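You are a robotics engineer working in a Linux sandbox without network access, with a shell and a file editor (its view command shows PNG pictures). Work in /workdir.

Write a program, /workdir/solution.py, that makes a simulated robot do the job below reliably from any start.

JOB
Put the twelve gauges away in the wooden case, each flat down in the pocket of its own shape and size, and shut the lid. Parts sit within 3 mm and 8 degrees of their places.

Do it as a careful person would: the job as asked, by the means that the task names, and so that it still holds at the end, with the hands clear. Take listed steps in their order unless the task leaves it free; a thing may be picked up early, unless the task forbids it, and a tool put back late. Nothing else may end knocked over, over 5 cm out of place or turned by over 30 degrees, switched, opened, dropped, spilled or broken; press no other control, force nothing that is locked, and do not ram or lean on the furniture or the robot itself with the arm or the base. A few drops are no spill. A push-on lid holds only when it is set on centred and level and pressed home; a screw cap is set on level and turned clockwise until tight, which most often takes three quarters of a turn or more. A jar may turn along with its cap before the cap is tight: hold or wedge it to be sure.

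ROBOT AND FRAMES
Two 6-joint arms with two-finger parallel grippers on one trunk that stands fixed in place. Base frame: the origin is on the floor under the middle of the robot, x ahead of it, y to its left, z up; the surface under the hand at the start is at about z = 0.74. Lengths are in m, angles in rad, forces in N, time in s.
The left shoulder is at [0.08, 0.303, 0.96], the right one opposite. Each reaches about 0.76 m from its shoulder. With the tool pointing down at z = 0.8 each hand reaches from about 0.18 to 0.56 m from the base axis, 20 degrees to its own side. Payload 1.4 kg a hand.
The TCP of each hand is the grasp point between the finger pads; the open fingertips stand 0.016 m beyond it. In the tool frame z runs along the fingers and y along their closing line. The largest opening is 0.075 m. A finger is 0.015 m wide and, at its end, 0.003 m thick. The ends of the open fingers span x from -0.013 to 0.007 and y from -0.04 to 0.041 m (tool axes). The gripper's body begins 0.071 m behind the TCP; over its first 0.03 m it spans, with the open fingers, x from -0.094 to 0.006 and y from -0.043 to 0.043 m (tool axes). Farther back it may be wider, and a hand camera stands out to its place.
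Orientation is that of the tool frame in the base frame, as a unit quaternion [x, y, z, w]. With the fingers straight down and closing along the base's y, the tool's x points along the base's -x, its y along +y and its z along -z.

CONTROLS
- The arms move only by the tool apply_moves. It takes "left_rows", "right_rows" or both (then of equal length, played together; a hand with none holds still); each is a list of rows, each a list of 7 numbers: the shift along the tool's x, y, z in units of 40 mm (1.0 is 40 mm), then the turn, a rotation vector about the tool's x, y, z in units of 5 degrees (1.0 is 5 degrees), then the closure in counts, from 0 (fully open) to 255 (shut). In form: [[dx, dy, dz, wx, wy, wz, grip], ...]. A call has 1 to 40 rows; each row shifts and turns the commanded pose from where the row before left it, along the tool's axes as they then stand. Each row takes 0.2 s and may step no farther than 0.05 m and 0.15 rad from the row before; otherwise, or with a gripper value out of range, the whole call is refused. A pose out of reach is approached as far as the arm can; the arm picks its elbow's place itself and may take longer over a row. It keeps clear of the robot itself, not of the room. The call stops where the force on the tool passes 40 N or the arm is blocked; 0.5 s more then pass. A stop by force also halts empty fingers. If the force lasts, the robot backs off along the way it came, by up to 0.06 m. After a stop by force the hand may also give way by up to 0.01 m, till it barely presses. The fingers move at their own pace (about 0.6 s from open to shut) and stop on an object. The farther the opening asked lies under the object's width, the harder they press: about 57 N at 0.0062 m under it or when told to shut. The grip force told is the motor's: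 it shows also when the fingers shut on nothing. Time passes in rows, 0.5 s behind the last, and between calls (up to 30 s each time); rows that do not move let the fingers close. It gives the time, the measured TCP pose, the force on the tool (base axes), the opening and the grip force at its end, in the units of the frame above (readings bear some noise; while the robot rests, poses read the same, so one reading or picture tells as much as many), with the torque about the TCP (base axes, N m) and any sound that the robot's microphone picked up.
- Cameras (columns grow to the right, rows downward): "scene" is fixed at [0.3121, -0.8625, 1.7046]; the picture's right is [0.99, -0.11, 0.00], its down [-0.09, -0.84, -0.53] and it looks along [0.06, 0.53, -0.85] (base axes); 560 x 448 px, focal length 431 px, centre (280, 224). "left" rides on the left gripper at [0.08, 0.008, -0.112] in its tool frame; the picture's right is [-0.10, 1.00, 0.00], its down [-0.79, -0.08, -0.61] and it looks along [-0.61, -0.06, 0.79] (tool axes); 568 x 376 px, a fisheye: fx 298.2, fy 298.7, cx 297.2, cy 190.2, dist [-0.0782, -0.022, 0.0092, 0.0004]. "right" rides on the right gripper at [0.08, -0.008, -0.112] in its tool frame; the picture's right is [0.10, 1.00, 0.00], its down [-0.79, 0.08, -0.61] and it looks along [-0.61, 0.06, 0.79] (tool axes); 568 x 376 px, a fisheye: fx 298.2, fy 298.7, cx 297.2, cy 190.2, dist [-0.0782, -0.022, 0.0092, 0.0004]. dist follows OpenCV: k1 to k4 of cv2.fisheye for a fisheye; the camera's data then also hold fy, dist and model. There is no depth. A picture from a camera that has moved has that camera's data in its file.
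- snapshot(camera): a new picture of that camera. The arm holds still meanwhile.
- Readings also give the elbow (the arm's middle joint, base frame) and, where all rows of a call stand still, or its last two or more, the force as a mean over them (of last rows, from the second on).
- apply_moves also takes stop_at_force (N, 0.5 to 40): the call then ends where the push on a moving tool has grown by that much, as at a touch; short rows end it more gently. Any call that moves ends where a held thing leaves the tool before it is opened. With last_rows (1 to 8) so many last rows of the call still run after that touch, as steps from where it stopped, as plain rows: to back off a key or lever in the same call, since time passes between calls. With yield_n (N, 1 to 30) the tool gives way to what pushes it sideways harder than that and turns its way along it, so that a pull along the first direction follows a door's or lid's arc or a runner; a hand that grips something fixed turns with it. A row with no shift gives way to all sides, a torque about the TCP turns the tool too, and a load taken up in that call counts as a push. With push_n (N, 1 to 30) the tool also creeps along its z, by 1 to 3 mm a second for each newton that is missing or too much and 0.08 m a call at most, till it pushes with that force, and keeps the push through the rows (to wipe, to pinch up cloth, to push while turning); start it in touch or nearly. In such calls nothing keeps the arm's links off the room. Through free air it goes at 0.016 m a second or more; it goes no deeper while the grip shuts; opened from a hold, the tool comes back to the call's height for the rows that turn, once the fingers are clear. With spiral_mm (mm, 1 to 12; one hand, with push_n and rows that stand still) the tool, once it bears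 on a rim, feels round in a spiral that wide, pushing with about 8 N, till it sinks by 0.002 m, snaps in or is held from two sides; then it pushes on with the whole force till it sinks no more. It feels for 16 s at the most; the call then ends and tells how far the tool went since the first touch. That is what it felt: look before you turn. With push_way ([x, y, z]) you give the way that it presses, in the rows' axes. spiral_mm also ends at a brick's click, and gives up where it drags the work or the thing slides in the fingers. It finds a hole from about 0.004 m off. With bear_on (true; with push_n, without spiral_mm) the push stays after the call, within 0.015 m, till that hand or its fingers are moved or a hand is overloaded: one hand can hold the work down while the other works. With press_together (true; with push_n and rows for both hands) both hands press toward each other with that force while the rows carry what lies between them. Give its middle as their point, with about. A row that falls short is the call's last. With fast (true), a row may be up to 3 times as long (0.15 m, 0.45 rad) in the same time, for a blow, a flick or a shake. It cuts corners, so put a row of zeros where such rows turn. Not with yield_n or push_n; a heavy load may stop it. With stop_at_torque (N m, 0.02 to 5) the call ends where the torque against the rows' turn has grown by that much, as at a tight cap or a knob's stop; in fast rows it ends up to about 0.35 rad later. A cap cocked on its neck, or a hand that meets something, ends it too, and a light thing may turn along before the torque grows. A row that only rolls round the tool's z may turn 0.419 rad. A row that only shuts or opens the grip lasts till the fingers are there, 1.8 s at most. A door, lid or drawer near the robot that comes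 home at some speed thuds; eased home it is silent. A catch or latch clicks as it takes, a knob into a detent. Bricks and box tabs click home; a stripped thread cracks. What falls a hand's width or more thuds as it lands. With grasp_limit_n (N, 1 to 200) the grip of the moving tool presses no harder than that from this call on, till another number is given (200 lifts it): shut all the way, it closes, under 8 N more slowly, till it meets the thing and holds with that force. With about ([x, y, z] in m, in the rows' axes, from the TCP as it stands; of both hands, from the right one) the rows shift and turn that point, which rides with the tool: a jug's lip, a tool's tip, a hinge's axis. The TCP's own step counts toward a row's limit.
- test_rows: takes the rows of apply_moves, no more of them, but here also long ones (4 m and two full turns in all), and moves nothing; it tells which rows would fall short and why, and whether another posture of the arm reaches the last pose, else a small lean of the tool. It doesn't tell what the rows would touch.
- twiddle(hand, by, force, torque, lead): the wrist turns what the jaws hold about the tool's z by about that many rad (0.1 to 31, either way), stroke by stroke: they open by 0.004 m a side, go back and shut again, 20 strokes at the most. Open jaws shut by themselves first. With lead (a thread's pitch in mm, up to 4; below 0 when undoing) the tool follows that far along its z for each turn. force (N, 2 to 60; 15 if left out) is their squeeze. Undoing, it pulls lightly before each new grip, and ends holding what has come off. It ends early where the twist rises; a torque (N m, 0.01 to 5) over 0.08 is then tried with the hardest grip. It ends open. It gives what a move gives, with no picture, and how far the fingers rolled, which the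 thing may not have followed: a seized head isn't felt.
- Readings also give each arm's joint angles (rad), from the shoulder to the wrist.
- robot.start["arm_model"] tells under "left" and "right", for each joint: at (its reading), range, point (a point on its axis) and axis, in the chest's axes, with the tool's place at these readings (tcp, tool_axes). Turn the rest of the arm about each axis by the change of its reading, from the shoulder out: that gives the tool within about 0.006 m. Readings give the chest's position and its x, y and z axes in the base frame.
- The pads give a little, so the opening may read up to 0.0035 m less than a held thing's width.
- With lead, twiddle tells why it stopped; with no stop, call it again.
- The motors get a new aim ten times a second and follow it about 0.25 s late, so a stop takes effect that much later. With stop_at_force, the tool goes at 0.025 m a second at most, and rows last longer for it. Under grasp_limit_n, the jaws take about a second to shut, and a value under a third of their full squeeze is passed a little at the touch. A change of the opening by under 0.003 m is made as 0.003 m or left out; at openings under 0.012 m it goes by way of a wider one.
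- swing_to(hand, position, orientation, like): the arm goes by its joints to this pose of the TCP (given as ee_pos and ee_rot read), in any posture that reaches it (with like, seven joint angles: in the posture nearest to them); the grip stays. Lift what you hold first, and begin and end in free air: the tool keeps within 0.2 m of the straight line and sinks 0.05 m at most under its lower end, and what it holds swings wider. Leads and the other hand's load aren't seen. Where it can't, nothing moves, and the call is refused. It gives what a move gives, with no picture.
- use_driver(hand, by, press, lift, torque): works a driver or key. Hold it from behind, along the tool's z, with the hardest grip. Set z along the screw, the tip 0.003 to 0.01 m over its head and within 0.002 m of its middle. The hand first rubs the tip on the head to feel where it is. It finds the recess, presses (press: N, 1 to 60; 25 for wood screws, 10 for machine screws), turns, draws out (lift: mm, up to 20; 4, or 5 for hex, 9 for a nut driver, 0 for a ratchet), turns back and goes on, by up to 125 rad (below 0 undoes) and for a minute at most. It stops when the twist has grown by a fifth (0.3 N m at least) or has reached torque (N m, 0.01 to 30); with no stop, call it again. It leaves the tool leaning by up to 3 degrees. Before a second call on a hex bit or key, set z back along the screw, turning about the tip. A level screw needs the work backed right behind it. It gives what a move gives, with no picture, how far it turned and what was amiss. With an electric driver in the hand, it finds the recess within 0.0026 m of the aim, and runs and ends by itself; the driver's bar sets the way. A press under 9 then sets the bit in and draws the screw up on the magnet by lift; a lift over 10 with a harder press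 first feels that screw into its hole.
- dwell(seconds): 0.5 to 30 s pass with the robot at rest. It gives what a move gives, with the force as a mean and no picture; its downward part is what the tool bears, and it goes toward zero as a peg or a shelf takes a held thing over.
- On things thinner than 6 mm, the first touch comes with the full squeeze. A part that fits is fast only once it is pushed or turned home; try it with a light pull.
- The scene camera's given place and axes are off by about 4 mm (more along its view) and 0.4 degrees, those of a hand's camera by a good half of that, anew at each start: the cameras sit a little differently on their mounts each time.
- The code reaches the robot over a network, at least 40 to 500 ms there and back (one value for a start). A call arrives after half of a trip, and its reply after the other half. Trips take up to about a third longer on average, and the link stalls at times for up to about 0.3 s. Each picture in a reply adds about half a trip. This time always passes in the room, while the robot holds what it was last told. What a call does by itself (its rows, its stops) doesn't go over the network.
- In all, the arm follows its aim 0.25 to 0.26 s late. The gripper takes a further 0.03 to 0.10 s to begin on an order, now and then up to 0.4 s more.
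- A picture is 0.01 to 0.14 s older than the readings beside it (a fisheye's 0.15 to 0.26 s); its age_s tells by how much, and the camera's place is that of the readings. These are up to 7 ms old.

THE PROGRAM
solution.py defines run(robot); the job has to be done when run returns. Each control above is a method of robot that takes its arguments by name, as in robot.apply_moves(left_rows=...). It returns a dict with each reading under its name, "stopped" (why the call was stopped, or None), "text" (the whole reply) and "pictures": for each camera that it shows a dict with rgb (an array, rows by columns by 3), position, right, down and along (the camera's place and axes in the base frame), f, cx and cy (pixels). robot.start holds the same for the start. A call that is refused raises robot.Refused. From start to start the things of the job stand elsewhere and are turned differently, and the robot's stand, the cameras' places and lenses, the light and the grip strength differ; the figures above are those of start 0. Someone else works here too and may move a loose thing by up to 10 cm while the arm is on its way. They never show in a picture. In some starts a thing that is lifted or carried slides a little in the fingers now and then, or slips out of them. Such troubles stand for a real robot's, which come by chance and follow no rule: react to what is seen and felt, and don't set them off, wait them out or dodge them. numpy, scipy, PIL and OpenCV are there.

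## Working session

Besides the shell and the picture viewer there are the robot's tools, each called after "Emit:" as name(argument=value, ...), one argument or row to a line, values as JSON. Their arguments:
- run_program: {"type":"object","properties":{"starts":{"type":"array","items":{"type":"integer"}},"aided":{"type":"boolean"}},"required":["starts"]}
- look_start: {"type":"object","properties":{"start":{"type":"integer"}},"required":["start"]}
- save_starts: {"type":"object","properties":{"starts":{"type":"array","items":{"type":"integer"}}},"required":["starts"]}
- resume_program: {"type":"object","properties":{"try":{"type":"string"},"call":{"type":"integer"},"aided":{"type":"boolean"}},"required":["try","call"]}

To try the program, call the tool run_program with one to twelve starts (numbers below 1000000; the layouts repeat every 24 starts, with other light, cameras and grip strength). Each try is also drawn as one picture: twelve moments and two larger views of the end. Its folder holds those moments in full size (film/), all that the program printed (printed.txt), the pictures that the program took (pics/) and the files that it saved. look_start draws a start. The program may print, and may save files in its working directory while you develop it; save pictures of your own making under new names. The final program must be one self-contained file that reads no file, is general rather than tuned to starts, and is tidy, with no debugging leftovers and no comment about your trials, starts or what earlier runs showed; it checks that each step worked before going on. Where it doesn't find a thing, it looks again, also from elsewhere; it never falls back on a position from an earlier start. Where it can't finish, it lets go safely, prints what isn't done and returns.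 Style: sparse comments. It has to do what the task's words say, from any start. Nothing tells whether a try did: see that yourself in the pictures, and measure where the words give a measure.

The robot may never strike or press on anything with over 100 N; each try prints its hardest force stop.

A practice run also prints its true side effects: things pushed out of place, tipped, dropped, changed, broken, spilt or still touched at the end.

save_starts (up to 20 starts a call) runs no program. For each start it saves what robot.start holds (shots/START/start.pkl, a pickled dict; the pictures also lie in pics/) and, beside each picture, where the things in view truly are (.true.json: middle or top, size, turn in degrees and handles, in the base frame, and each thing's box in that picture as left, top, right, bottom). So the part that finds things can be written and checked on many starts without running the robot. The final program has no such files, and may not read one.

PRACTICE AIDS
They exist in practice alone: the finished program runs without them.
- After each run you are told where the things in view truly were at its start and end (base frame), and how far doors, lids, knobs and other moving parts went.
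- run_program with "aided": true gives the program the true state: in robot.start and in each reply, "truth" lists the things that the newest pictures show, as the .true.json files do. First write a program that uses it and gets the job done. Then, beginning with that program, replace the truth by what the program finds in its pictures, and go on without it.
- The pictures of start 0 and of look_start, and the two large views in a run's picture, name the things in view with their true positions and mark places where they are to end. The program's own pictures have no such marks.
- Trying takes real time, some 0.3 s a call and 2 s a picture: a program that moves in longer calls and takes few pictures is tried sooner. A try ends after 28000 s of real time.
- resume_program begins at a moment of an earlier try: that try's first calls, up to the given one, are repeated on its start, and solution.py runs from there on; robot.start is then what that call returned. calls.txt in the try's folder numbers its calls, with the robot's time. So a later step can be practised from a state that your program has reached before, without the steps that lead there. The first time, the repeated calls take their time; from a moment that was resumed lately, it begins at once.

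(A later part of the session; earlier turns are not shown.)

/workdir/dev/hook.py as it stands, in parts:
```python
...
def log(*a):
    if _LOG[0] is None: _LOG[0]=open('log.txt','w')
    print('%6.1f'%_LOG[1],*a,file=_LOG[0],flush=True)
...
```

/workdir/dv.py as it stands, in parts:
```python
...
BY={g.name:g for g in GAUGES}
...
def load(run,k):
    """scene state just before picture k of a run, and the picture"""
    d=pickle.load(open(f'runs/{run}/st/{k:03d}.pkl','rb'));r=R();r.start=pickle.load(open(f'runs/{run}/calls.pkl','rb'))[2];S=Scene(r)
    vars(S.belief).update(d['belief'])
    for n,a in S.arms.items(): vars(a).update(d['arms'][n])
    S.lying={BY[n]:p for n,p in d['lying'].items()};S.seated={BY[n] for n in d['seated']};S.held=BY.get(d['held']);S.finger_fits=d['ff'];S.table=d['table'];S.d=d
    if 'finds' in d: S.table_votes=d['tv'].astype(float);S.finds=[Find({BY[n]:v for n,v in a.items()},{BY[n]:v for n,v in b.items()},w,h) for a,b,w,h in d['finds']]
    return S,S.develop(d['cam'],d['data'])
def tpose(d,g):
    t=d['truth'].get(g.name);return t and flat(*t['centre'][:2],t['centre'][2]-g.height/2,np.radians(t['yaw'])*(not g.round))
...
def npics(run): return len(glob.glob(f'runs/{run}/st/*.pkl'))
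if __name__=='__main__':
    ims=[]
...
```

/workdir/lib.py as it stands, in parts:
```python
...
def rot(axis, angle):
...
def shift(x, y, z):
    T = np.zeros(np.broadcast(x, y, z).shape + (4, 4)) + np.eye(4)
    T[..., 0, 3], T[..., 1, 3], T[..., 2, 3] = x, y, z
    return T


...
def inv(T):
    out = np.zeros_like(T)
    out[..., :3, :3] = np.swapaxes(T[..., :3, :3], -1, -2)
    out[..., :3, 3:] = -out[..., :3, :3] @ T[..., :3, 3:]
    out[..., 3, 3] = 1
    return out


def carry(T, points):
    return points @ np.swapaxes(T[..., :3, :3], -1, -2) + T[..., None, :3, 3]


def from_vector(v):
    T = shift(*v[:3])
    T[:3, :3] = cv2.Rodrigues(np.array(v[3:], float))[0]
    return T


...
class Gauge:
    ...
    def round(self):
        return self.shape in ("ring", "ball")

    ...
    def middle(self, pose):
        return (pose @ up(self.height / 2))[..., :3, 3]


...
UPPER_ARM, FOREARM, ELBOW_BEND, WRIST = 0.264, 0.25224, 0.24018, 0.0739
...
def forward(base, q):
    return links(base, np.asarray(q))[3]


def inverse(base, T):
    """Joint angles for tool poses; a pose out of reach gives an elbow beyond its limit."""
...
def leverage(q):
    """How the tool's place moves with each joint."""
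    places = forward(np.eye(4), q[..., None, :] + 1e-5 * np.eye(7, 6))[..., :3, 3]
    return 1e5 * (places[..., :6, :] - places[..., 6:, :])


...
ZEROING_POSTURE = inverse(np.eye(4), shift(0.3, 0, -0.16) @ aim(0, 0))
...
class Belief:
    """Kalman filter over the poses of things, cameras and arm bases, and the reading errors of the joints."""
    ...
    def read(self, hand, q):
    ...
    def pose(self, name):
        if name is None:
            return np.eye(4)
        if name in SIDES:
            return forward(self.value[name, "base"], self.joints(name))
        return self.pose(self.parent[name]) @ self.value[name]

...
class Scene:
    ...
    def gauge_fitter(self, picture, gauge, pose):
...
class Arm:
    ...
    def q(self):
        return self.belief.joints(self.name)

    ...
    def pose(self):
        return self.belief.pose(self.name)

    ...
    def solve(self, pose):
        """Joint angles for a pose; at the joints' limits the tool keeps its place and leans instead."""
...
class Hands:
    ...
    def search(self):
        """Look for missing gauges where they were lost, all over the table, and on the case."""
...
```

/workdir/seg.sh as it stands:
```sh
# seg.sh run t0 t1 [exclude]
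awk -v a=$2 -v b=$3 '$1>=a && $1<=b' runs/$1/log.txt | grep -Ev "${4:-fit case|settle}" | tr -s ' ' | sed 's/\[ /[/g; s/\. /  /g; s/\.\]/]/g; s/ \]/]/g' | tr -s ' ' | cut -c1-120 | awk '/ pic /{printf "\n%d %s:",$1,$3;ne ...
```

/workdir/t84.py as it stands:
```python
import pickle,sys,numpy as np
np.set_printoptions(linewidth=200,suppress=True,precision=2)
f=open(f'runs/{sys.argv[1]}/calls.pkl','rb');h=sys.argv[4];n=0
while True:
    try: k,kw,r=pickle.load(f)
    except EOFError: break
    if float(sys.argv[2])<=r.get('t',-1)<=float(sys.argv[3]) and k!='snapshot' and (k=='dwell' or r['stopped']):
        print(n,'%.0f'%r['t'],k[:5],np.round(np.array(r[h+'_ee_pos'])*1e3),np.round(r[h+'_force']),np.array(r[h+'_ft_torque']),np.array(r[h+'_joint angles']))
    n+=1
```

```bash
cd /workdir && cat > t87.py <<'E'
from dv import *
import re
D=[]
for run in sorted(glob.glob('runs/024_start*')):
    run=run[5:];L=open(f'runs/{run}/log.txt').read().split('\n');k=None;g=None;seq=[]
    for l in L:
        m=re.search(r'pic (\d+) (\w+)',l)
        if m: k=int(m[1])
        m=re.search(r'== (.*) (left|right) tilt',l)
        if m: g=BY[m[1]]
        if ' == lid' in l or ' == slide' in l or ' grip ' in l or 'TROUBLE' in l: g=None
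        if g and 'fit gauge' in l: seq.append((k,g))
    for k,g in seq:
        d=pickle.load(open(f'runs/{run}/st/{k:03d}.pkl','rb'))
        if d['belief']['reading'][d['cam']][2]>1.25: continue
        S,p=load(run,k);Q=tpose(S.d,g);a=S.arms[S.d['cam']]
        if Q is None: continue
        d2=pickle.load(open(f'runs/{run}/st/{k+1:03d}.pkl','rb'));B=Belief();vars(B).update(d2['belief'])
        P=B.pose('gauge') if B.parent['gauge'] is None else S.belief.pose('gauge')
        f=S.gauge_fitter(p,g,P)(np.diag(np.square([.02,.02,.02,.01,.01,.03*(not g.round)+1e-4])),(5,3,2,1.5));E=P@from_vector(f.deviation)
        if f.share>.7: D.append(dict(run=run,k=k,g=g.name,side=a.side,read=a.reading,cmd=inverse(a.nominal,a.command),q=a.q,base=a.base,nominal=a.nominal,mount=S.belief.value[a.camera],seen=carry(inv(p.pose),g.middle(E)[None])[0],true=g.middle(Q),off=S.belief.value[a.name,'offset']))
pickle.dump(D,open('v/t87.pkl','wb'));print(len(D))
E
python3 t87.py; cat > t88.py <<'E'
from dv import *
D=pickle.load(open('v/t87.pkl','rb'));A={k:np.array([d[k] for d in D]) for k in D[0]}
def jac(q):
    T=forward(np.eye(4),q[:,None,:]+1e-5*np.eye(7,6));Jp=(T[:,:6,:3,3]-T[:,6:,:3,3])*1e5
    R=T[:,:6,:3,:3]@T[:,6:,:3,:3].swapaxes(-1,-2);Jr=np.stack([R[...,2,1],R[...,0,2],R[...,1,0]],-1)*1e5
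    return np.concatenate([Jp,Jr],-1).swapaxes(1,2)
def res(lam,w,at='read',src='off',gain=1):
    c=gain*(-A['off']@leverage(ZEROING_POSTURE) if src=='off' else (A['base']-A['nominal'])[:,:3,3])
    if lam is None: T=forward(A['base'],A['q'])
    else:
        J=jac(A[at])*np.r_[1,1,1,w,w,w][:,None];tw=np.c_[c,np.zeros_like(c)]
        dq=(J.swapaxes(1,2)@np.linalg.solve(J@J.swapaxes(1,2)+lam**2*np.eye(6),tw[...,None]))[...,0]
        T=forward(shift(*-c.T)@A['base'],A['q']+dq)
    P=(T@A['mount']@np.c_[A['seen'],np.ones(len(T))][...,None])[:,:3,0]
    return (rot(2,-A['q'][:,0])[:,:3,:3]@(P-A['true'])[...,None])[...,0]*1e3
def show(n,e):
    b=A['read'][:,2];print(n,'|',' | '.join('%s %s'%(e[m].mean(0).round(1),e[m].std(0).round(1)) for m in (b<.5,(b>=.5)&(b<.75),b>=.75)))
if __name__=='__main__':
  show('now',res(None,1))
  for at in ('read','cmd','q'):
    for w in (1,.3):
      for lam in (.003,.01,.015,.02,.03): show((at,w,lam),res(lam,w,at))
E
python3 t88.py
```

```text
266
now | [20.8  0.2 -1.7] [4.6 1.2 1.2] | [ 4.1  0.  -0.5] [5.2 1.4 1.3] | [ 0.6  0.3 -0. ] [1.6 1.3 1.7]
('read', 1, 0.003) | [-24.8   0.   -0.1] [34.5  1.   3.3] | [-1.8  0.1 -0.9] [2.7 1.4 1.3] | [-0.5  0.4 -0.2] [1.5 1.3 1.7]
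('read', 1, 0.01) | [-2.6  0.1 -1. ] [6.1 1.1 1. ] | [-0.7  0.1 -0.9] [1.5 1.4 1.3] | [-0.5  0.4 -0.2] [1.4 1.3 1.7]
('read', 1, 0.015) | [10.4  0.2 -1.5] [6.5 1.1 0.9] | [ 0.4  0.1 -0.9] [2.6 1.4 1.2] | [-0.5  0.4 -0.2] [1.4 1.3 1.7]
('read', 1, 0.02) | [19.5  0.2 -1.9] [7.5 1.2 1.2] | [ 1.5  0.1 -0.9] [4.6 1.4 1.2] | [-0.5  0.4 -0.2] [1.5 1.3 1.7]
('read', 1, 0.03) | [29.6  0.2 -2.3] [7.9 1.2 1.5] | [ 3.3  0.1 -0.8] [8.  1.4 1.3] | [-0.6  0.4 -0.2] [2.  1.3 1.7]
('read', 0.3, 0.003) | [-23.7   0.   -0.2] [31.7  1.   3. ] | [-1.7  0.1 -0.9] [2.7 1.4 1.3] | [-0.5  0.4 -0.2] [1.5 1.3 1.7]
('read', 0.3, 0.01) | [ 0.7  0.1 -1.5] [5.5 1.1 0.9] | [-0.4  0.1 -0.9] [1.5 1.4 1.3] | [-0.5  0.4 -0.2] [1.4 1.3 1.7]
('read', 0.3, 0.015) | [12.9  0.2 -2.1] [6.5 1.1 1.1] | [ 0.9  0.1 -0.9] [3.  1.4 1.3] | [-0.4  0.4 -0.2] [1.4 1.3 1.7]
('read', 0.3, 0.02) | [20.6  0.2 -2.6] [6.8 1.1 1.4] | [ 2.   0.1 -0.9] [4.8 1.4 1.3] | [-0.4  0.4 -0.2] [1.4 1.3 1.7]
('read', 0.3, 0.03) | [28.2  0.2 -3.1] [6.7 1.2 1.6] | [ 3.6  0.1 -0.9] [7.5 1.4 1.4] | [-0.4  0.4 -0.2] [1.7 1.3 1.7]
('cmd', 1, 0.003) | [-17.    0.1  -0.4] [9.9 1.  1.3] | [-3.6  0.1 -0.8] [7.6 1.4 1.5] | [-0.5  0.3 -0.1] [1.5 1.3 1.7]
('cmd', 1, 0.01) | [-2.   0.2 -1.1] [6.6 1.  0.9] | [-1.8  0.1 -0.8] [3.6 1.4 1.4] | [-0.5  0.3 -0.1] [1.4 1.3 1.7]
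('cmd', 1, 0.015) | [ 9.8  0.3 -1.6] [5.8 1.1 1. ] | [-0.2  0.1 -0.9] [2.  1.4 1.3] | [-0.6  0.3 -0.1] [1.4 1.3 1.7]
('cmd', 1, 0.02) | [18.9  0.3 -2. ] [6.3 1.1 1.2] | [ 1.3  0.1 -0.9] [4.2 1.4 1.3] | [-0.6  0.3 -0.1] [1.5 1.3 1.7]
('cmd', 1, 0.03) | [29.3  0.4 -2.5] [7.3 1.2 1.6] | [ 3.3  0.1 -0.8] [8.2 1.4 1.4] | [-0.6  0.3 -0.1] [1.9 1.3 1.7]
('cmd', 0.3, 0.003) | [-16.4   0.1  -0.5] [9.8 1.  1.3] | [-3.5  0.1 -0.8] [7.4 1.4 1.5] | [-0.5  0.3 -0.1] [1.5 1.3 1.7]
('cmd', 0.3, 0.01) | [ 0.7  0.2 -1.5] [6.6 1.  0.9] | [-1.4  0.1 -0.9] [3.  1.4 1.4] | [-0.5  0.3 -0.1] [1.4 1.3 1.7]
('cmd', 0.3, 0.015) | [12.3  0.3 -2.3] [6.  1.1 1.1] | [ 0.4  0.1 -0.9] [2.3 1.4 1.4] | [-0.5  0.3 -0.1] [1.4 1.3 1.7]
('cmd', 0.3, 0.02) | [20.2  0.4 -2.7] [6.2 1.1 1.4] | [ 1.8  0.1 -1. ] [4.5 1.4 1.4] | [-0.5  0.3 -0.1] [1.4 1.3 1.7]
('cmd', 0.3, 0.03) | [28.1  0.4 -3.3] [6.5 1.1 1.7] | [ 3.6  0.1 -1. ] [7.6 1.4 1.5] | [-0.4  0.3 -0.1] [1.7 1.3 1.7]
('q', 1, 0.003) | [-23.4  -0.1  -0.4] [31.5  1.   3.1] | [-1.7  0.1 -0.9] [2.6 1.4 1.4] | [-0.5  0.4 -0.2] [1.5 1.2 1.7]
('q', 1, 0.01) | [-2.3 -0.  -1.3] [6. 1. 1.] | [-0.7  0.1 -0.9] [1.5 1.4 1.4] | [-0.5  0.4 -0.2] [1.4 1.2 1.7]
('q', 1, 0.015) | [10.3  0.  -1.8] [6.4 1.1 1. ] | [ 0.4  0.1 -0.9] [2.6 1.4 1.3] | [-0.5  0.4 -0.2] [1.4 1.2 1.7]
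('q', 1, 0.02) | [19.3  0.1 -2.1] [7.3 1.1 1.2] | [ 1.5  0.1 -0.9] [4.6 1.4 1.3] | [-0.5  0.4 -0.2] [1.5 1.2 1.7]
('q', 1, 0.03) | [29.5  0.1 -2.5] [7.8 1.2 1.6] | [ 3.3  0.1 -0.9] [8.  1.4 1.3] | [-0.6  0.4 -0.2] [1.9 1.2 1.7]
('q', 0.3, 0.003) | [-22.4  -0.1  -0.5] [29.6  1.   2.9] | [-1.7  0.1 -0.9] [2.5 1.4 1.4] | [-0.5  0.4 -0.2] [1.5 1.2 1.7]
('q', 0.3, 0.01) | [ 0.5 -0.  -1.6] [5.5 1.  1. ] | [-0.4  0.1 -0.9] [1.5 1.4 1.4] | [-0.5  0.4 -0.2] [1.4 1.2 1.7]
('q', 0.3, 0.015) | [12.4  0.  -2.2] [6.4 1.1 1.1] | [ 0.8  0.1 -0.9] [2.9 1.4 1.4] | [-0.4  0.4 -0.1] [1.4 1.2 1.7]
('q', 0.3, 0.02) | [20.1  0.1 -2.6] [6.8 1.1 1.4] | [ 2.   0.1 -0.9] [4.7 1.4 1.4] | [-0.4  0.4 -0.1] [1.4 1.2 1.7]
('q', 0.3, 0.03) | [28.   0.1 -3. ] [6.8 1.1 1.7] | [ 3.6  0.1 -0.9] [7.4 1.4 1.4] | [-0.4  0.4 -0.1] [1.7 1.2 1.7]
```

```bash
cd /workdir; cat > t89.py <<'E'
from t88 import *
for src in ('off','base'):
  for gain in (.9,1,1.1): show((src,gain),res(.01,1,'read',src,gain))
e=res(.01,1);e0=res(None,1)
for i in np.argsort(A['read'][:,2])[:62:2]: print(A['run'][i][9:],A['k'][i],'%.2f %.2f'%(A['read'][i,2],A['cmd'][i,2]),'o4 %.0f'%(A['off'][i,3]*1e3),e0[i].round(),e[i].round())
E
python3 t89.py; cat src/h_case.py | grep -n "base\|limits\|reaches\|solve" | cut -c1-170; cat t81.py
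```

```text
('off', 0.9) | [ 2.2  0.1 -1.2] [5.  1.1 0.9] | [ 0.2  0.1 -0.8] [1.8 1.4 1.2] | [-0.3  0.4 -0.2] [1.4 1.3 1.7]
('off', 1) | [-2.6  0.1 -1. ] [6.1 1.1 1. ] | [-0.7  0.1 -0.9] [1.5 1.4 1.3] | [-0.5  0.4 -0.2] [1.4 1.3 1.7]
('off', 1.1) | [-7.8  0.  -0.9] [7.5 1.  1.1] | [-1.7  0.1 -1. ] [2.  1.4 1.3] | [-0.7  0.4 -0.2] [1.5 1.3 1.7]
('base', 0.9) | [-0.   0.1 -0.8] [5.5 1.1 0.9] | [-0.   0.1 -0.8] [1.6 1.4 1.2] | [-0.2  0.3 -0.1] [1.4 1.3 1.7]
('base', 1) | [-5.3  0.  -0.6] [6.9 1.  1. ] | [-1.   0.1 -0.8] [1.9 1.4 1.3] | [-0.4  0.3 -0.2] [1.5 1.3 1.7]
('base', 1.1) | [-11.1  -0.   -0.3] [8.6 1.  1.3] | [-2.1  0.1 -0.9] [2.8 1.4 1.3] | [-0.7  0.3 -0.2] [1.6 1.3 1.7]
159 38 0.24 0.45 o4 -58 [12.  0.  1.] [27.  0. -0.]
119 80 0.35 0.42 o4 -93 [33. -2. -1.] [-2. -2. -3.]
119 28 0.41 0.43 o4 -91 [23.  1. -1.] [-6.  0.  0.]
119 22 0.42 0.45 o4 -91 [21.  1. -2.] [-8.  1.  0.]
119 24 0.42 0.44 o4 -91 [20.  1. -2.] [-8.  1. -0.]
191 36 0.43 0.45 o4 -91 [20.  1. -2.] [-6.  1. -0.]
167 20 0.44 0.47 o4 -95 [21.  1. -3.] [-7.  1. -2.]
119 164 0.44 0.45 o4 -94 [19. -1. -2.] [-7. -1. -1.]
119 165 0.44 0.45 o4 -94 [18. -1. -2.] [-7. -1. -1.]
119 138 0.45 0.59 o4 -95 [18. -3.  1.] [-5. -2. -2.]
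119 161 0.45 0.45 o4 -94 [18. -1. -1.] [-6. -1. -1.]
191 32 0.46 0.45 o4 -91 [21.  1. -2.] [-2.  1. -1.]
119 29 0.47 0.43 o4 -91 [20.  1. -1.] [-1.  1. -1.]
119 30 0.48 0.42 o4 -91 [23.  1. -1.] [3. 0. 0.]
119 18 0.48 0.51 o4 -91 [15.  1. -1.] [-3.  0. -2.]
191 24 0.49 0.45 o4 -90 [19.  1. -3.] [-0.  1. -2.]
119 27 0.49 0.52 o4 -91 [13.  0. -1.] [-6.  0. -1.]
159 105 0.50 0.59 o4 6 [-0.  1. -1.] [-1.  1. -1.]
119 21 0.51 0.45 o4 -91 [18.  1. -2.] [ 1.  1. -1.]
119 166 0.51 0.45 o4 -94 [15. -1. -2.] [-2. -1. -1.]
191 25 0.51 0.45 o4 -91 [16.  1. -3.] [-0.  1. -2.]
191 29 0.52 0.45 o4 -91 [16.  1. -3.] [ 1.  1. -2.]
191 30 0.55 0.56 o4 -91 [ 9.  0. -1.] [-4.  0. -2.]
155 38 0.56 0.55 o4 63 [ 8.  0. -0.] [-0.  0. -1.]
149 17 0.58 0.58 o4 9 [-1. -1.  1.] [-1. -1.  1.]
155 22 0.60 0.55 o4 60 [ 5. -1. -1.] [-0. -1. -2.]
166 48 0.60 0.58 o4 -26 [-0. -1. -0.] [-0. -2. -0.]
144 111 0.62 0.63 o4 58 [ 3.  3. -0.] [-0.  3. -0.]
159 75 0.63 0.62 o4 7 [-0.  0. -0.] [-0.  0. -0.]
162 30 0.64 0.62 o4 15 [ 0. -0. -2.] [-0. -0. -2.]
158 119 0.64 0.65 o4 -1 [1. 1. 0.] [1. 1. 0.]
62:        path = arm.solve(case @ lid_frame(np.linspace(self.scene.lid_angle, end, len(holds))) @ holds)
73:                arm.follow([arm.solve(case @ lid_frame(further) @ inv(case @ lid_frame(0)) @ arm.aimed)], 0.06)
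222:                arm.follow([arm.solve(tools[index])], 0.1)
"""sequential replay of pictures through the (new or old) filter: innovations and errors of surveyed gauge places"""
import os,sys;os.environ['OPENBLAS_NUM_THREADS']='1'
import importlib,pickle,glob,re
lib=importlib.import_module(sys.argv[1]);globals().update({k:v for k,v in vars(lib).items() if k[:2]!='__'});lib.log=lambda *a:0
cv2.setNumThreads(1);np.set_printoptions(linewidth=200,suppress=True,precision=1);BY={g.name:g for g in (*GAUGES,REST)}
def go(run):
    class R: start=pickle.load(open(f'runs/{run}/calls.pkl','rb'))[2]
    S=Scene(R);P=[S.develop(c,R.start['pictures'][c]) for c in ('scene',*SIDES)];ok=S.find_case(P);S.track_lid(P[0],.3)
    for p in P: S.survey(p)
    inn=[];out=[];last=None;ge=[]
    for k in range(4,min(60,len(glob.glob(f'runs/{run}/st/*')))):
        d=pickle.load(open(f'runs/{run}/st/{k:03d}.pkl','rb'));b=d['belief'];c=d['truth']['gauge case'];now=np.array([*c['centre'][:2],c['yaw']/1e3])
        for h,a in S.arms.items(): S.belief.read(h,b['reading'][h]);S.belief.heading[h]=b['heading'][h];S.belief.force[h]=b['force'][h];a.opening=d['arms'][h]['opening']
        S.belief.value['lid']=b['value']['lid'];S.seated={BY[n] for n in d['seated']};S.held=BY.get(d['held'])
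        if S.held: S.belief.put('gauge',b['value']['gauge'],np.zeros(6),b['parent']['gauge'])
        if last is not None and norm(now-last)>.004: S.belief.value['case']=flat(*now[:2],RIM,np.radians(c['yaw']));S.belief.loosen('case',on_table(.01,.05))
        last=now;p=S.develop(d['cam'],d['data']);before=S.expect(p,'case')[0]
        if S.track_case(p) and d['cam']!='scene': inn.append(norm(((S.expect(p,'case')[0]@inv(before))@[0,0,.16,1])[:3]-[0,0,.16])*1e3)
        if k in (4,10,25,59): out.append(np.r_[S.case[:2,3]-now[:2],wrap(yaw_of(S.case)-np.radians(c['yaw']))]*1e3)
        if not S.held and k<30:
            S.survey(p);ge+=[norm(S.lying[g][:2,3]-d['truth'][g.name]['centre'][:2])*1e3 for g in S.lying if g.name in d['truth'] and g in S.certain and g is not REST]
    return f'{run} {ok} inn first {np.array(inn[:4])} mean {np.mean(inn):.2f} max later {np.max(inn[4:]):.1f} gauges med {np.median(ge):.1f} p90 {np.percentile(ge,90):.1f} case {np.round(out).astype(int).tolist()}'
import multiprocessing as mp
with mp.get_context('fork').Pool(2,maxtasksperchild=1) as P:
    for l in P.imap(go,sys.argv[2:]): print(l,flush=True)
```

```bash
cd /workdir && cat > t90.py <<'E'
from t88 import *
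def res1(gain,floor):
    c=(A['base']-A['nominal'])[:,:2,3];k=gain*np.abs(np.sum(rot(2,A['q'][:,0])[:,:2,0]*c,1));b=A['q'][:,2]-ELBOW_BEND
    e=np.hypot(b,k/np.maximum(b,floor))-b
    T=forward(A['base'],A['q']+np.outer(e,[0,-.489,1,-.511,0,0]))
    P=(T@A['mount']@np.c_[A['seen'],np.ones(len(T))][...,None])[:,:3,0]
    return (rot(2,-A['q'][:,0])[:,:3,:3]@(P-A['true'])[...,None])[...,0]*1e3
for gain in (6,6.5,7):
  for floor in (.2,.25,.3): show((gain,floor),res1(gain,floor))
e=res1(6.5,.25);b=A['read'][:,2];o=A['off'][:,3]
for m in (o<-.04,abs(o)<=.04,o>.04): print([(e[m&(b>l)&(b<=h),0].mean().round(1),int((m&(b>l)&(b<=h)).sum())) for l,h in ((.45,.55),(.55,.65),(.65,.8),(.8,1),(1,1.3))])
E
python3 t90.py 2>&1 | sed 's/np.float64//g'; sed -n 1,100p src/h_case.py
```

```text
(6, 0.2) | [-4.3  0.2 -0.5] [4.5 1.2 0.9] | [ 0.2  0.  -0.7] [1.6 1.4 1.2] | [-0.   0.3 -0.1] [1.4 1.3 1.7]
(6, 0.25) | [ 2.2  0.2 -0.8] [3.9 1.2 0.9] | [ 0.2  0.  -0.7] [1.6 1.4 1.2] | [-0.   0.3 -0.1] [1.4 1.3 1.7]
(6, 0.3) | [ 7.8  0.2 -1.1] [4.  1.2 0.9] | [ 0.4  0.  -0.7] [1.8 1.4 1.2] | [-0.   0.3 -0.1] [1.4 1.3 1.7]
(6.5, 0.2) | [-8.6  0.2 -0.3] [5.1 1.2 1. ] | [-0.5  0.  -0.7] [1.9 1.4 1.2] | [-0.1  0.3 -0.1] [1.5 1.3 1.7]
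(6.5, 0.25) | [-1.   0.2 -0.7] [3.9 1.2 0.9] | [-0.5  0.  -0.7] [1.9 1.4 1.2] | [-0.1  0.3 -0.1] [1.5 1.3 1.7]
(6.5, 0.3) | [ 5.6  0.2 -1. ] [4.  1.2 0.9] | [-0.2  0.  -0.7] [1.8 1.4 1.2] | [-0.1  0.3 -0.1] [1.5 1.3 1.7]
(7, 0.2) | [-13.3   0.2  -0.1] [5.9 1.2 1.2] | [-1.2  0.  -0.7] [2.5 1.4 1.2] | [-0.2  0.3 -0.1] [1.5 1.3 1.7]
(7, 0.25) | [-4.5  0.2 -0.5] [4.  1.2 0.9] | [-1.2  0.  -0.7] [2.5 1.4 1.2] | [-0.2  0.3 -0.1] [1.5 1.3 1.7]
(7, 0.3) | [ 3.2  0.2 -0.9] [4.  1.2 0.9] | [-0.9  0.  -0.7] [2.1 1.4 1.2] | [-0.2  0.3 -0.1] [1.5 1.3 1.7]
[((-2.9), 24), ((-3.0), 5), ((-1.0), 13), ((-1.5), 8), ((-2.1), 6)]
[((-0.4), 1), ((-0.2), 8), ((-0.1), 23), ((0.0), 35), ((-0.3), 30)]
[((3.2), 1), ((1.5), 4), ((0.1), 34), ((0.3), 38), ((0.5), 18)]
# ---------------------------------------------------------------- the lid

LID_STAYS, LID_FALLS = np.radians([45, 27])


def lid_holds():
    """Tool poses on the lid, a row for each place and closing line: pinching the tab or the frame, or pressing."""
    angles = np.radians(np.arange(-180, 180, 5))
    rails = [(x, -0.197) for x in (-0.15, -0.09, 0.09, 0.15)] + [(x, -0.15) for x in (-0.153, 0.153)]
    holds = [(flat(0, y, z, s * np.pi / 2), 0.05) for y, z in ((-0.2235, 0.014), (-0.229, 0.0165)) for s in (1, -1)]
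    holds += [(shift(x, y, 0.02) @ rot(0, s * np.pi / 2), 0.04) for x, y in rails for s in (1, -1)]
    holds += [(flat(x, -0.195, 0.058, yaw), 0.0) for x in (-0.14, 0, 0.14) for yaw in np.arange(8) * np.pi / 4]
    frames, widths = (np.array(column) for column in zip(*holds))
    slant_costs = np.where(widths[:, None] > 0, 0, np.where(np.abs(angles) < 0.9, 1 + angles ** 2, np.inf))
    return frames[:, None] @ aim(0, angles), widths, slant_costs, frames[:, 1, 3] < -0.225


class Lid:
    def __init__(self, hands):
        self.hands, self.scene, self.belief = hands, hands.scene, hands.belief
        self.sure = True

    def plan(self, arm, angles, may_fall):
        """The hold that takes the lid farthest through the angles: its merit, its width and its poses on the lid."""
        holds, widths, extra, shallow = lid_holds()
        layers, moves = [], np.arange(-2, 3)
        for angle in angles:
            tools = self.scene.case @ lid_frame(angle) @ holds
            costs = extra + pose_costs(arm, tools, tools @ up(-0.03), self.scene.solids(lid_angle=angle),
                                       WIDE * np.c_[widths > 0])
            costs[shallow] += 2 if angle > LID_STAYS else 50
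            if angles[-1] > angles[0] or angle < LID_STAYS:
                costs[widths == 0] += 20 if may_fall else np.inf
            if layers:
                costs += np.min([np.roll(layers[-1], move, 1) + 0.3 * move ** 2 for move in moves], 0)
            layers.append(costs)
        counts = np.arange(len(angles))[:, None, None]
        merits = 20 * np.abs(angles[counts] - angles[0]) - np.array(layers) / (counts + 1)
        merits += RANDOM.uniform(0, 0 if self.sure else 3, (len(widths), 1))
        merits[0] = merits[(angles > LID_FALLS * may_fall) & (angles < LID_STAYS)] = -np.inf
        last, hold, spin = np.unravel_index(merits.argmax(), merits.shape)
        spins = [spin]
        for layer in layers[:last][::-1]:
            before = (spins[0] + moves) % layer.shape[1]
            spins.insert(0, before[np.argmin(layer[hold, before] + 0.3 * moves ** 2)])
        return merits.max(), arm, widths[hold], holds[hold, spins]

    def measure(self, doubt):
        self.belief.loosen("case", on_table(0.004, 0.02))
        seen = False
        for camera in ("scene", self.hands.arm.name):
            seen |= self.scene.track_lid(self.scene.look(camera), 0.05 if seen else doubt)
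        return seen

    def angle_at(self, tool, hold):
        """The lid's angle, going by the place of the tool that has hold of it."""
        reached, shut = (carry(T, PINCH[None])[0] for T in (inv(self.scene.case @ lid_frame(0)) @ tool, hold))
        return np.angle(complex(*shut[1:]) / complex(*reached[1:]))

    def lead(self, arm, holds, end):
        case = self.scene.case
        path = arm.solve(case @ lid_frame(np.linspace(self.scene.lid_angle, end, len(holds))) @ holds)
        if end == 0 and len(path) > 5:
            arm.follow(path[1:-4], 0.25)
            path = path[-5:]
        arm.follow(path[1:], 0.25 if end else 0.07)
        for _ in range(1 + (end > 0)):
            arm.settle()
            further = np.clip(end - self.angle_at(arm.pose, holds[-1]), -0.12, 0.12)
            log('  short', np.degrees(further), arm.opening)
            further = further if end else min(further - 0.025, 0)
            if abs(further) > 0.02:
                arm.follow([arm.solve(case @ lid_frame(further) @ inv(case @ lid_frame(0)) @ arm.aimed)], 0.06)

    def stroke(self, arm, width, angles, holds):
        scene = self.scene
        log('== lid', arm.name, np.degrees(angles[[0, -1]]), width, carry(holds[0], PINCH[None])[0] * 1e3)

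        def first():
            return self.belief.pose("lid") @ holds[0]

        arm.asked_opening = WIDE * (width > 0)
        self.hands.go(arm, first() @ up(-0.04))
        picture = scene.look(arm.name)
        if not scene.track_lid(picture, 0.03 if self.sure else 0.8):
            scene.track_lid(picture, 2.0)
        if abs(scene.lid_angle - angles[0]) > 0.08:
            return
        self.sure = False
        try:
            self.hands.close_in(arm, first, -first()[:3, 2], scene.track_lid, GRASP_TOLERANCE * [1, 2, 1.3, 3, 2, 2])
            arm.jaws(0)
            if abs(arm.opening - width) > 0.006:
                raise Trouble("the grip has missed the lid")
            self.lead(arm, holds if width else up(-0.01) @ holds, angles[-1])
            self.sure = abs(arm.opening - width) < 0.006
        finally:
            arm.hold_here()
            arm.jaws(WIDE * (width > 0))
            reached = min(self.angle_at(arm.pose, holds[-1]), LID_OPEN)
```

```bash
cd /workdir && ./seg.sh 024_start155 1015 1160 'settle|fit case'; ./seg.sh 024_start119 1344 1380 'settle|fit case'
```

```text
1015 117: SITS large master sphere 1.00 32 [-0.1 1.4 -0.1 -0.2 -0.2 -0.1] [-0.3 2.2 0.1] == medium master sphere right tilt 0 cost 1.3 None cpu 113 mem 187/2066 extra 2 !mms 336mm 0deg ends [14.4 59.8] ends [59.3 29.6]
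1030 118: TROUBLE the medium master sphere is not where it was @<lambda>>stow>transfer>pick>take == medium master sphere left tilt 0 cost 8.9 None cpu 115 mem 199/2148 extra 2 ends [37.6 59.8] ends [62.7 9.3]
1046 119: fit gauge 30/32 [3.8 -0.4 0.6 -0.1 -2.2 0.6]
1053 120: fit gauge 30/32 [11.2 -3.5 -0.4 0.1 0.3 -0 ] miss [-10.5 0.8 9.4 14.6 -5 -7.6] STOPPED call 479 stopped in row 8 (left hand): the force on the tool passed its limit at 40 N (the readings are f TROUBLE stopped in row 8 (left hand): the force on the tool passed its limit a @<lambda>>stow>transfer>pick>take> == medium master sphere left tilt 0 cost 7.4 None cpu 118 mem 210/2138 extra 2 !mms 13mm 0deg ends [17 -4.9]
1066 121: fit gauge 29/32 [-13 2.8 0.6 -0 0.5 -0.2]
1073 122: fit gauge 30/32 [0.9 0.2 -0.3 -0.1 -0.1 0.2] miss [3.4 0.1 0.5 5.8 3.4 -4.9]
1077 123: fit gauge 31/32 [0.1 0.1 0.2 -0.1 -0.2 0 ] miss [-0.9 -0.4 0.2 -0.9 3 3.2] grip -1.1000000000000036 ends [-13.1 17 ]
1099 124: fit gauge 18/18 [-0.3 0.9 0.7 -0 -0 -0 ]
1105 125: fit gauge 18/18 [-0.1 0.3 0.7 -0.1 -0 -0 ] rehearsal [0.8 0.3 4.4 6.3 -2.3 -0.8]
1112 126: down 0 [-1.7 -0.3 0.9 -4.7 3.8 -0.4] [-2 0.1 1.1] True 0.78 [0 0]
1119 127: SITS medium master sphere 0.69 32 [-0.3 0.7 -0 -0 -0 0 ] [-1 0 0.1] == lid left [112 45.8] 0.04 [-153 -150 20] ends [27.1 23.9]
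1133 128: fit lid 95/149 [0.9 -1.7 2.4 2.3 4.2 -2.2] STOPPED call 517 stopped in row 9 (left hand): the force on the tool passed its limit at 40 N (the readings are f
1139 129: fit lid 126/160 [-0.2 -0 0.2 4.9 -1.1 -0.4]
1144 130: fit lid 101/154 [0.4 -0.5 2.9 -23.3 4.3 1.9] TROUBLE something holds the hand up @<lambda>>swing>stroke>close_in == lid left [112 45.8] 0.04 [-150 -197 20] ends [44.1 23.3]
1155 131:

1344 146: SITS large ring gauge 0.83 34 [-0.4 0.4 -0 0 0 0 ] [-0.4 1.3 0 ] == prepare [-9.5 -21.7 -148.2] cpu 154 mem 253/2989 extra 2 == lid right [112 45.8] 0.05 [-0 -223.5 14 ] ends [29.5 21 ]
1355 147: fit lid 90/131 [0.4 1 0.8 8.4 2 1.9]
1361 148: fit lid 89/128 [-0.5 -0.5 1.9 0 0.4 1.1] miss [-3.9 -2 18.6 8.6 -41 45.2]
1366 149: fit lid 80/125 [-0.4 1.7 1.5 -3.7 -1 -2.3] miss [-2.5 -2 14.3 6.4 -39.1 42.7]
1371 150: fit lid 169/205 [0.7 0.6 -0 -96 1.1 -0.2]
1374 151: fit lid 101/130 [1.6 1.4 -0.2 12.6 2.1 -2.1] TROUBLE something holds the hand up @prepare>clear_the_way>swing>stroke>close_in == prepare [-9.8 -21.5 -148.9] cpu 161 mem 253/3171 extra 2 == lid left [111.1 45.5] 0.05 [0 -223.5 14 ] ends [39.9 59.8]
```

```bash
cd /workdir && python3 dv.py 024_start155 128 129 130 024_start119 147 148 150; python3 t84.py 024_start155 1130 1146 left; python3 t84.py 024_start119 1353 1372 right; sed -n 100,130p src/h_case.py
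```

```text
512 1132 dwell [570. 122. 905.] [ 0. -2. -5.] [-0.01 -0.72 -0.02] [ 0.09  1.22  0.    0.44  1.32  0.44 -1.06]
513 1133 dwell [570. 122. 905.] [ 1. -2. -5.] [ 0.02 -0.77  0.01] [ 0.09  1.22  0.    0.44  1.32  0.44 -1.06]
517 1139 apply [584. 157. 919.] [-4. -1. -3.] [-0.02 -0.03  0.02] [ 0.02  1.2   0.    0.44  1.33  0.44 -1.14]
520 1144 dwell [583. 156. 917.] [-5. -1. -1.] [-0.03 -0.05 -0.03] [ 0.02  1.19  0.    0.46  1.33  0.44 -1.14]
521 1145 dwell [583. 156. 917.] [-5. -1. -2.] [-0.02 -0.06 -0.01] [ 0.02  1.19  0.    0.46  1.33  0.44 -1.14]
611 1354 dwell [ 603. -108.  979.] [-2.  0. -3.] [-0.06  0.12  0.01] [0.46 0.59 0.   1.33 0.3  2.08 0.31]
612 1355 dwell [ 603. -108.  979.] [-1. -0. -2.] [-0.02  0.08  0.06] [0.46 0.59 0.   1.33 0.3  2.08 0.31]
615 1361 dwell [ 621. -107.  967.] [-20.  -5.   2.] [ 0.32 -0.23  0.26] [0.44 0.68 0.   1.22 0.34 2.05 0.27]
618 1367 dwell [ 626. -108.  965.] [-22.  -7.   3.] [ 0.31 -0.21  0.34] [0.44 0.7  0.   1.2  0.34 2.05 0.27]
            reached = min(self.angle_at(arm.pose, holds[-1]), LID_OPEN)
            self.belief.value["lid"] = lid_frame(reached * (reached > LID_FALLS))
            with contextlib.suppress(Trouble):
                arm.slide(arm.pose @ up(-0.04), 0.2)
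            self.sure &= self.measure(0.1 if self.sure else 2.0) or self.measure(2.0)

    def swing(self, target, tolerance, may_fall=False):
        """Take the lid as near to an angle as the hands can; if it may fall, leave the last bit to its weight."""
        for _ in range(5):
            start = np.clip(self.scene.lid_angle, 0, LID_OPEN)
            if abs(start - target) < tolerance:
                return
            angles = np.linspace(start, target, int(abs(target - start) / 0.09) + 2)
            plans = [self.plan(arm, angles, may_fall) for arm in self.hands.arms]
            merit, arm, width, holds = max(plans, key=lambda plan: plan[0])
            if merit == -np.inf:
                return
            self.stroke(arm, width, angles[:len(holds)], holds)


# ---------------------------------------------------------------- sliding the case

GYRATION = 0.13
CASE_WEIGHT, CASE_BALANCE = 13.0, (0.0, 0.02)
GRIP_LEVER = 0.04
WRIST_SPRING = 220.0


def displacement(a, b):
    return np.hypot(norm((a - b)[..., :2, 3]), GYRATION * wrap(yaw_of(a) - yaw_of(b)))
```

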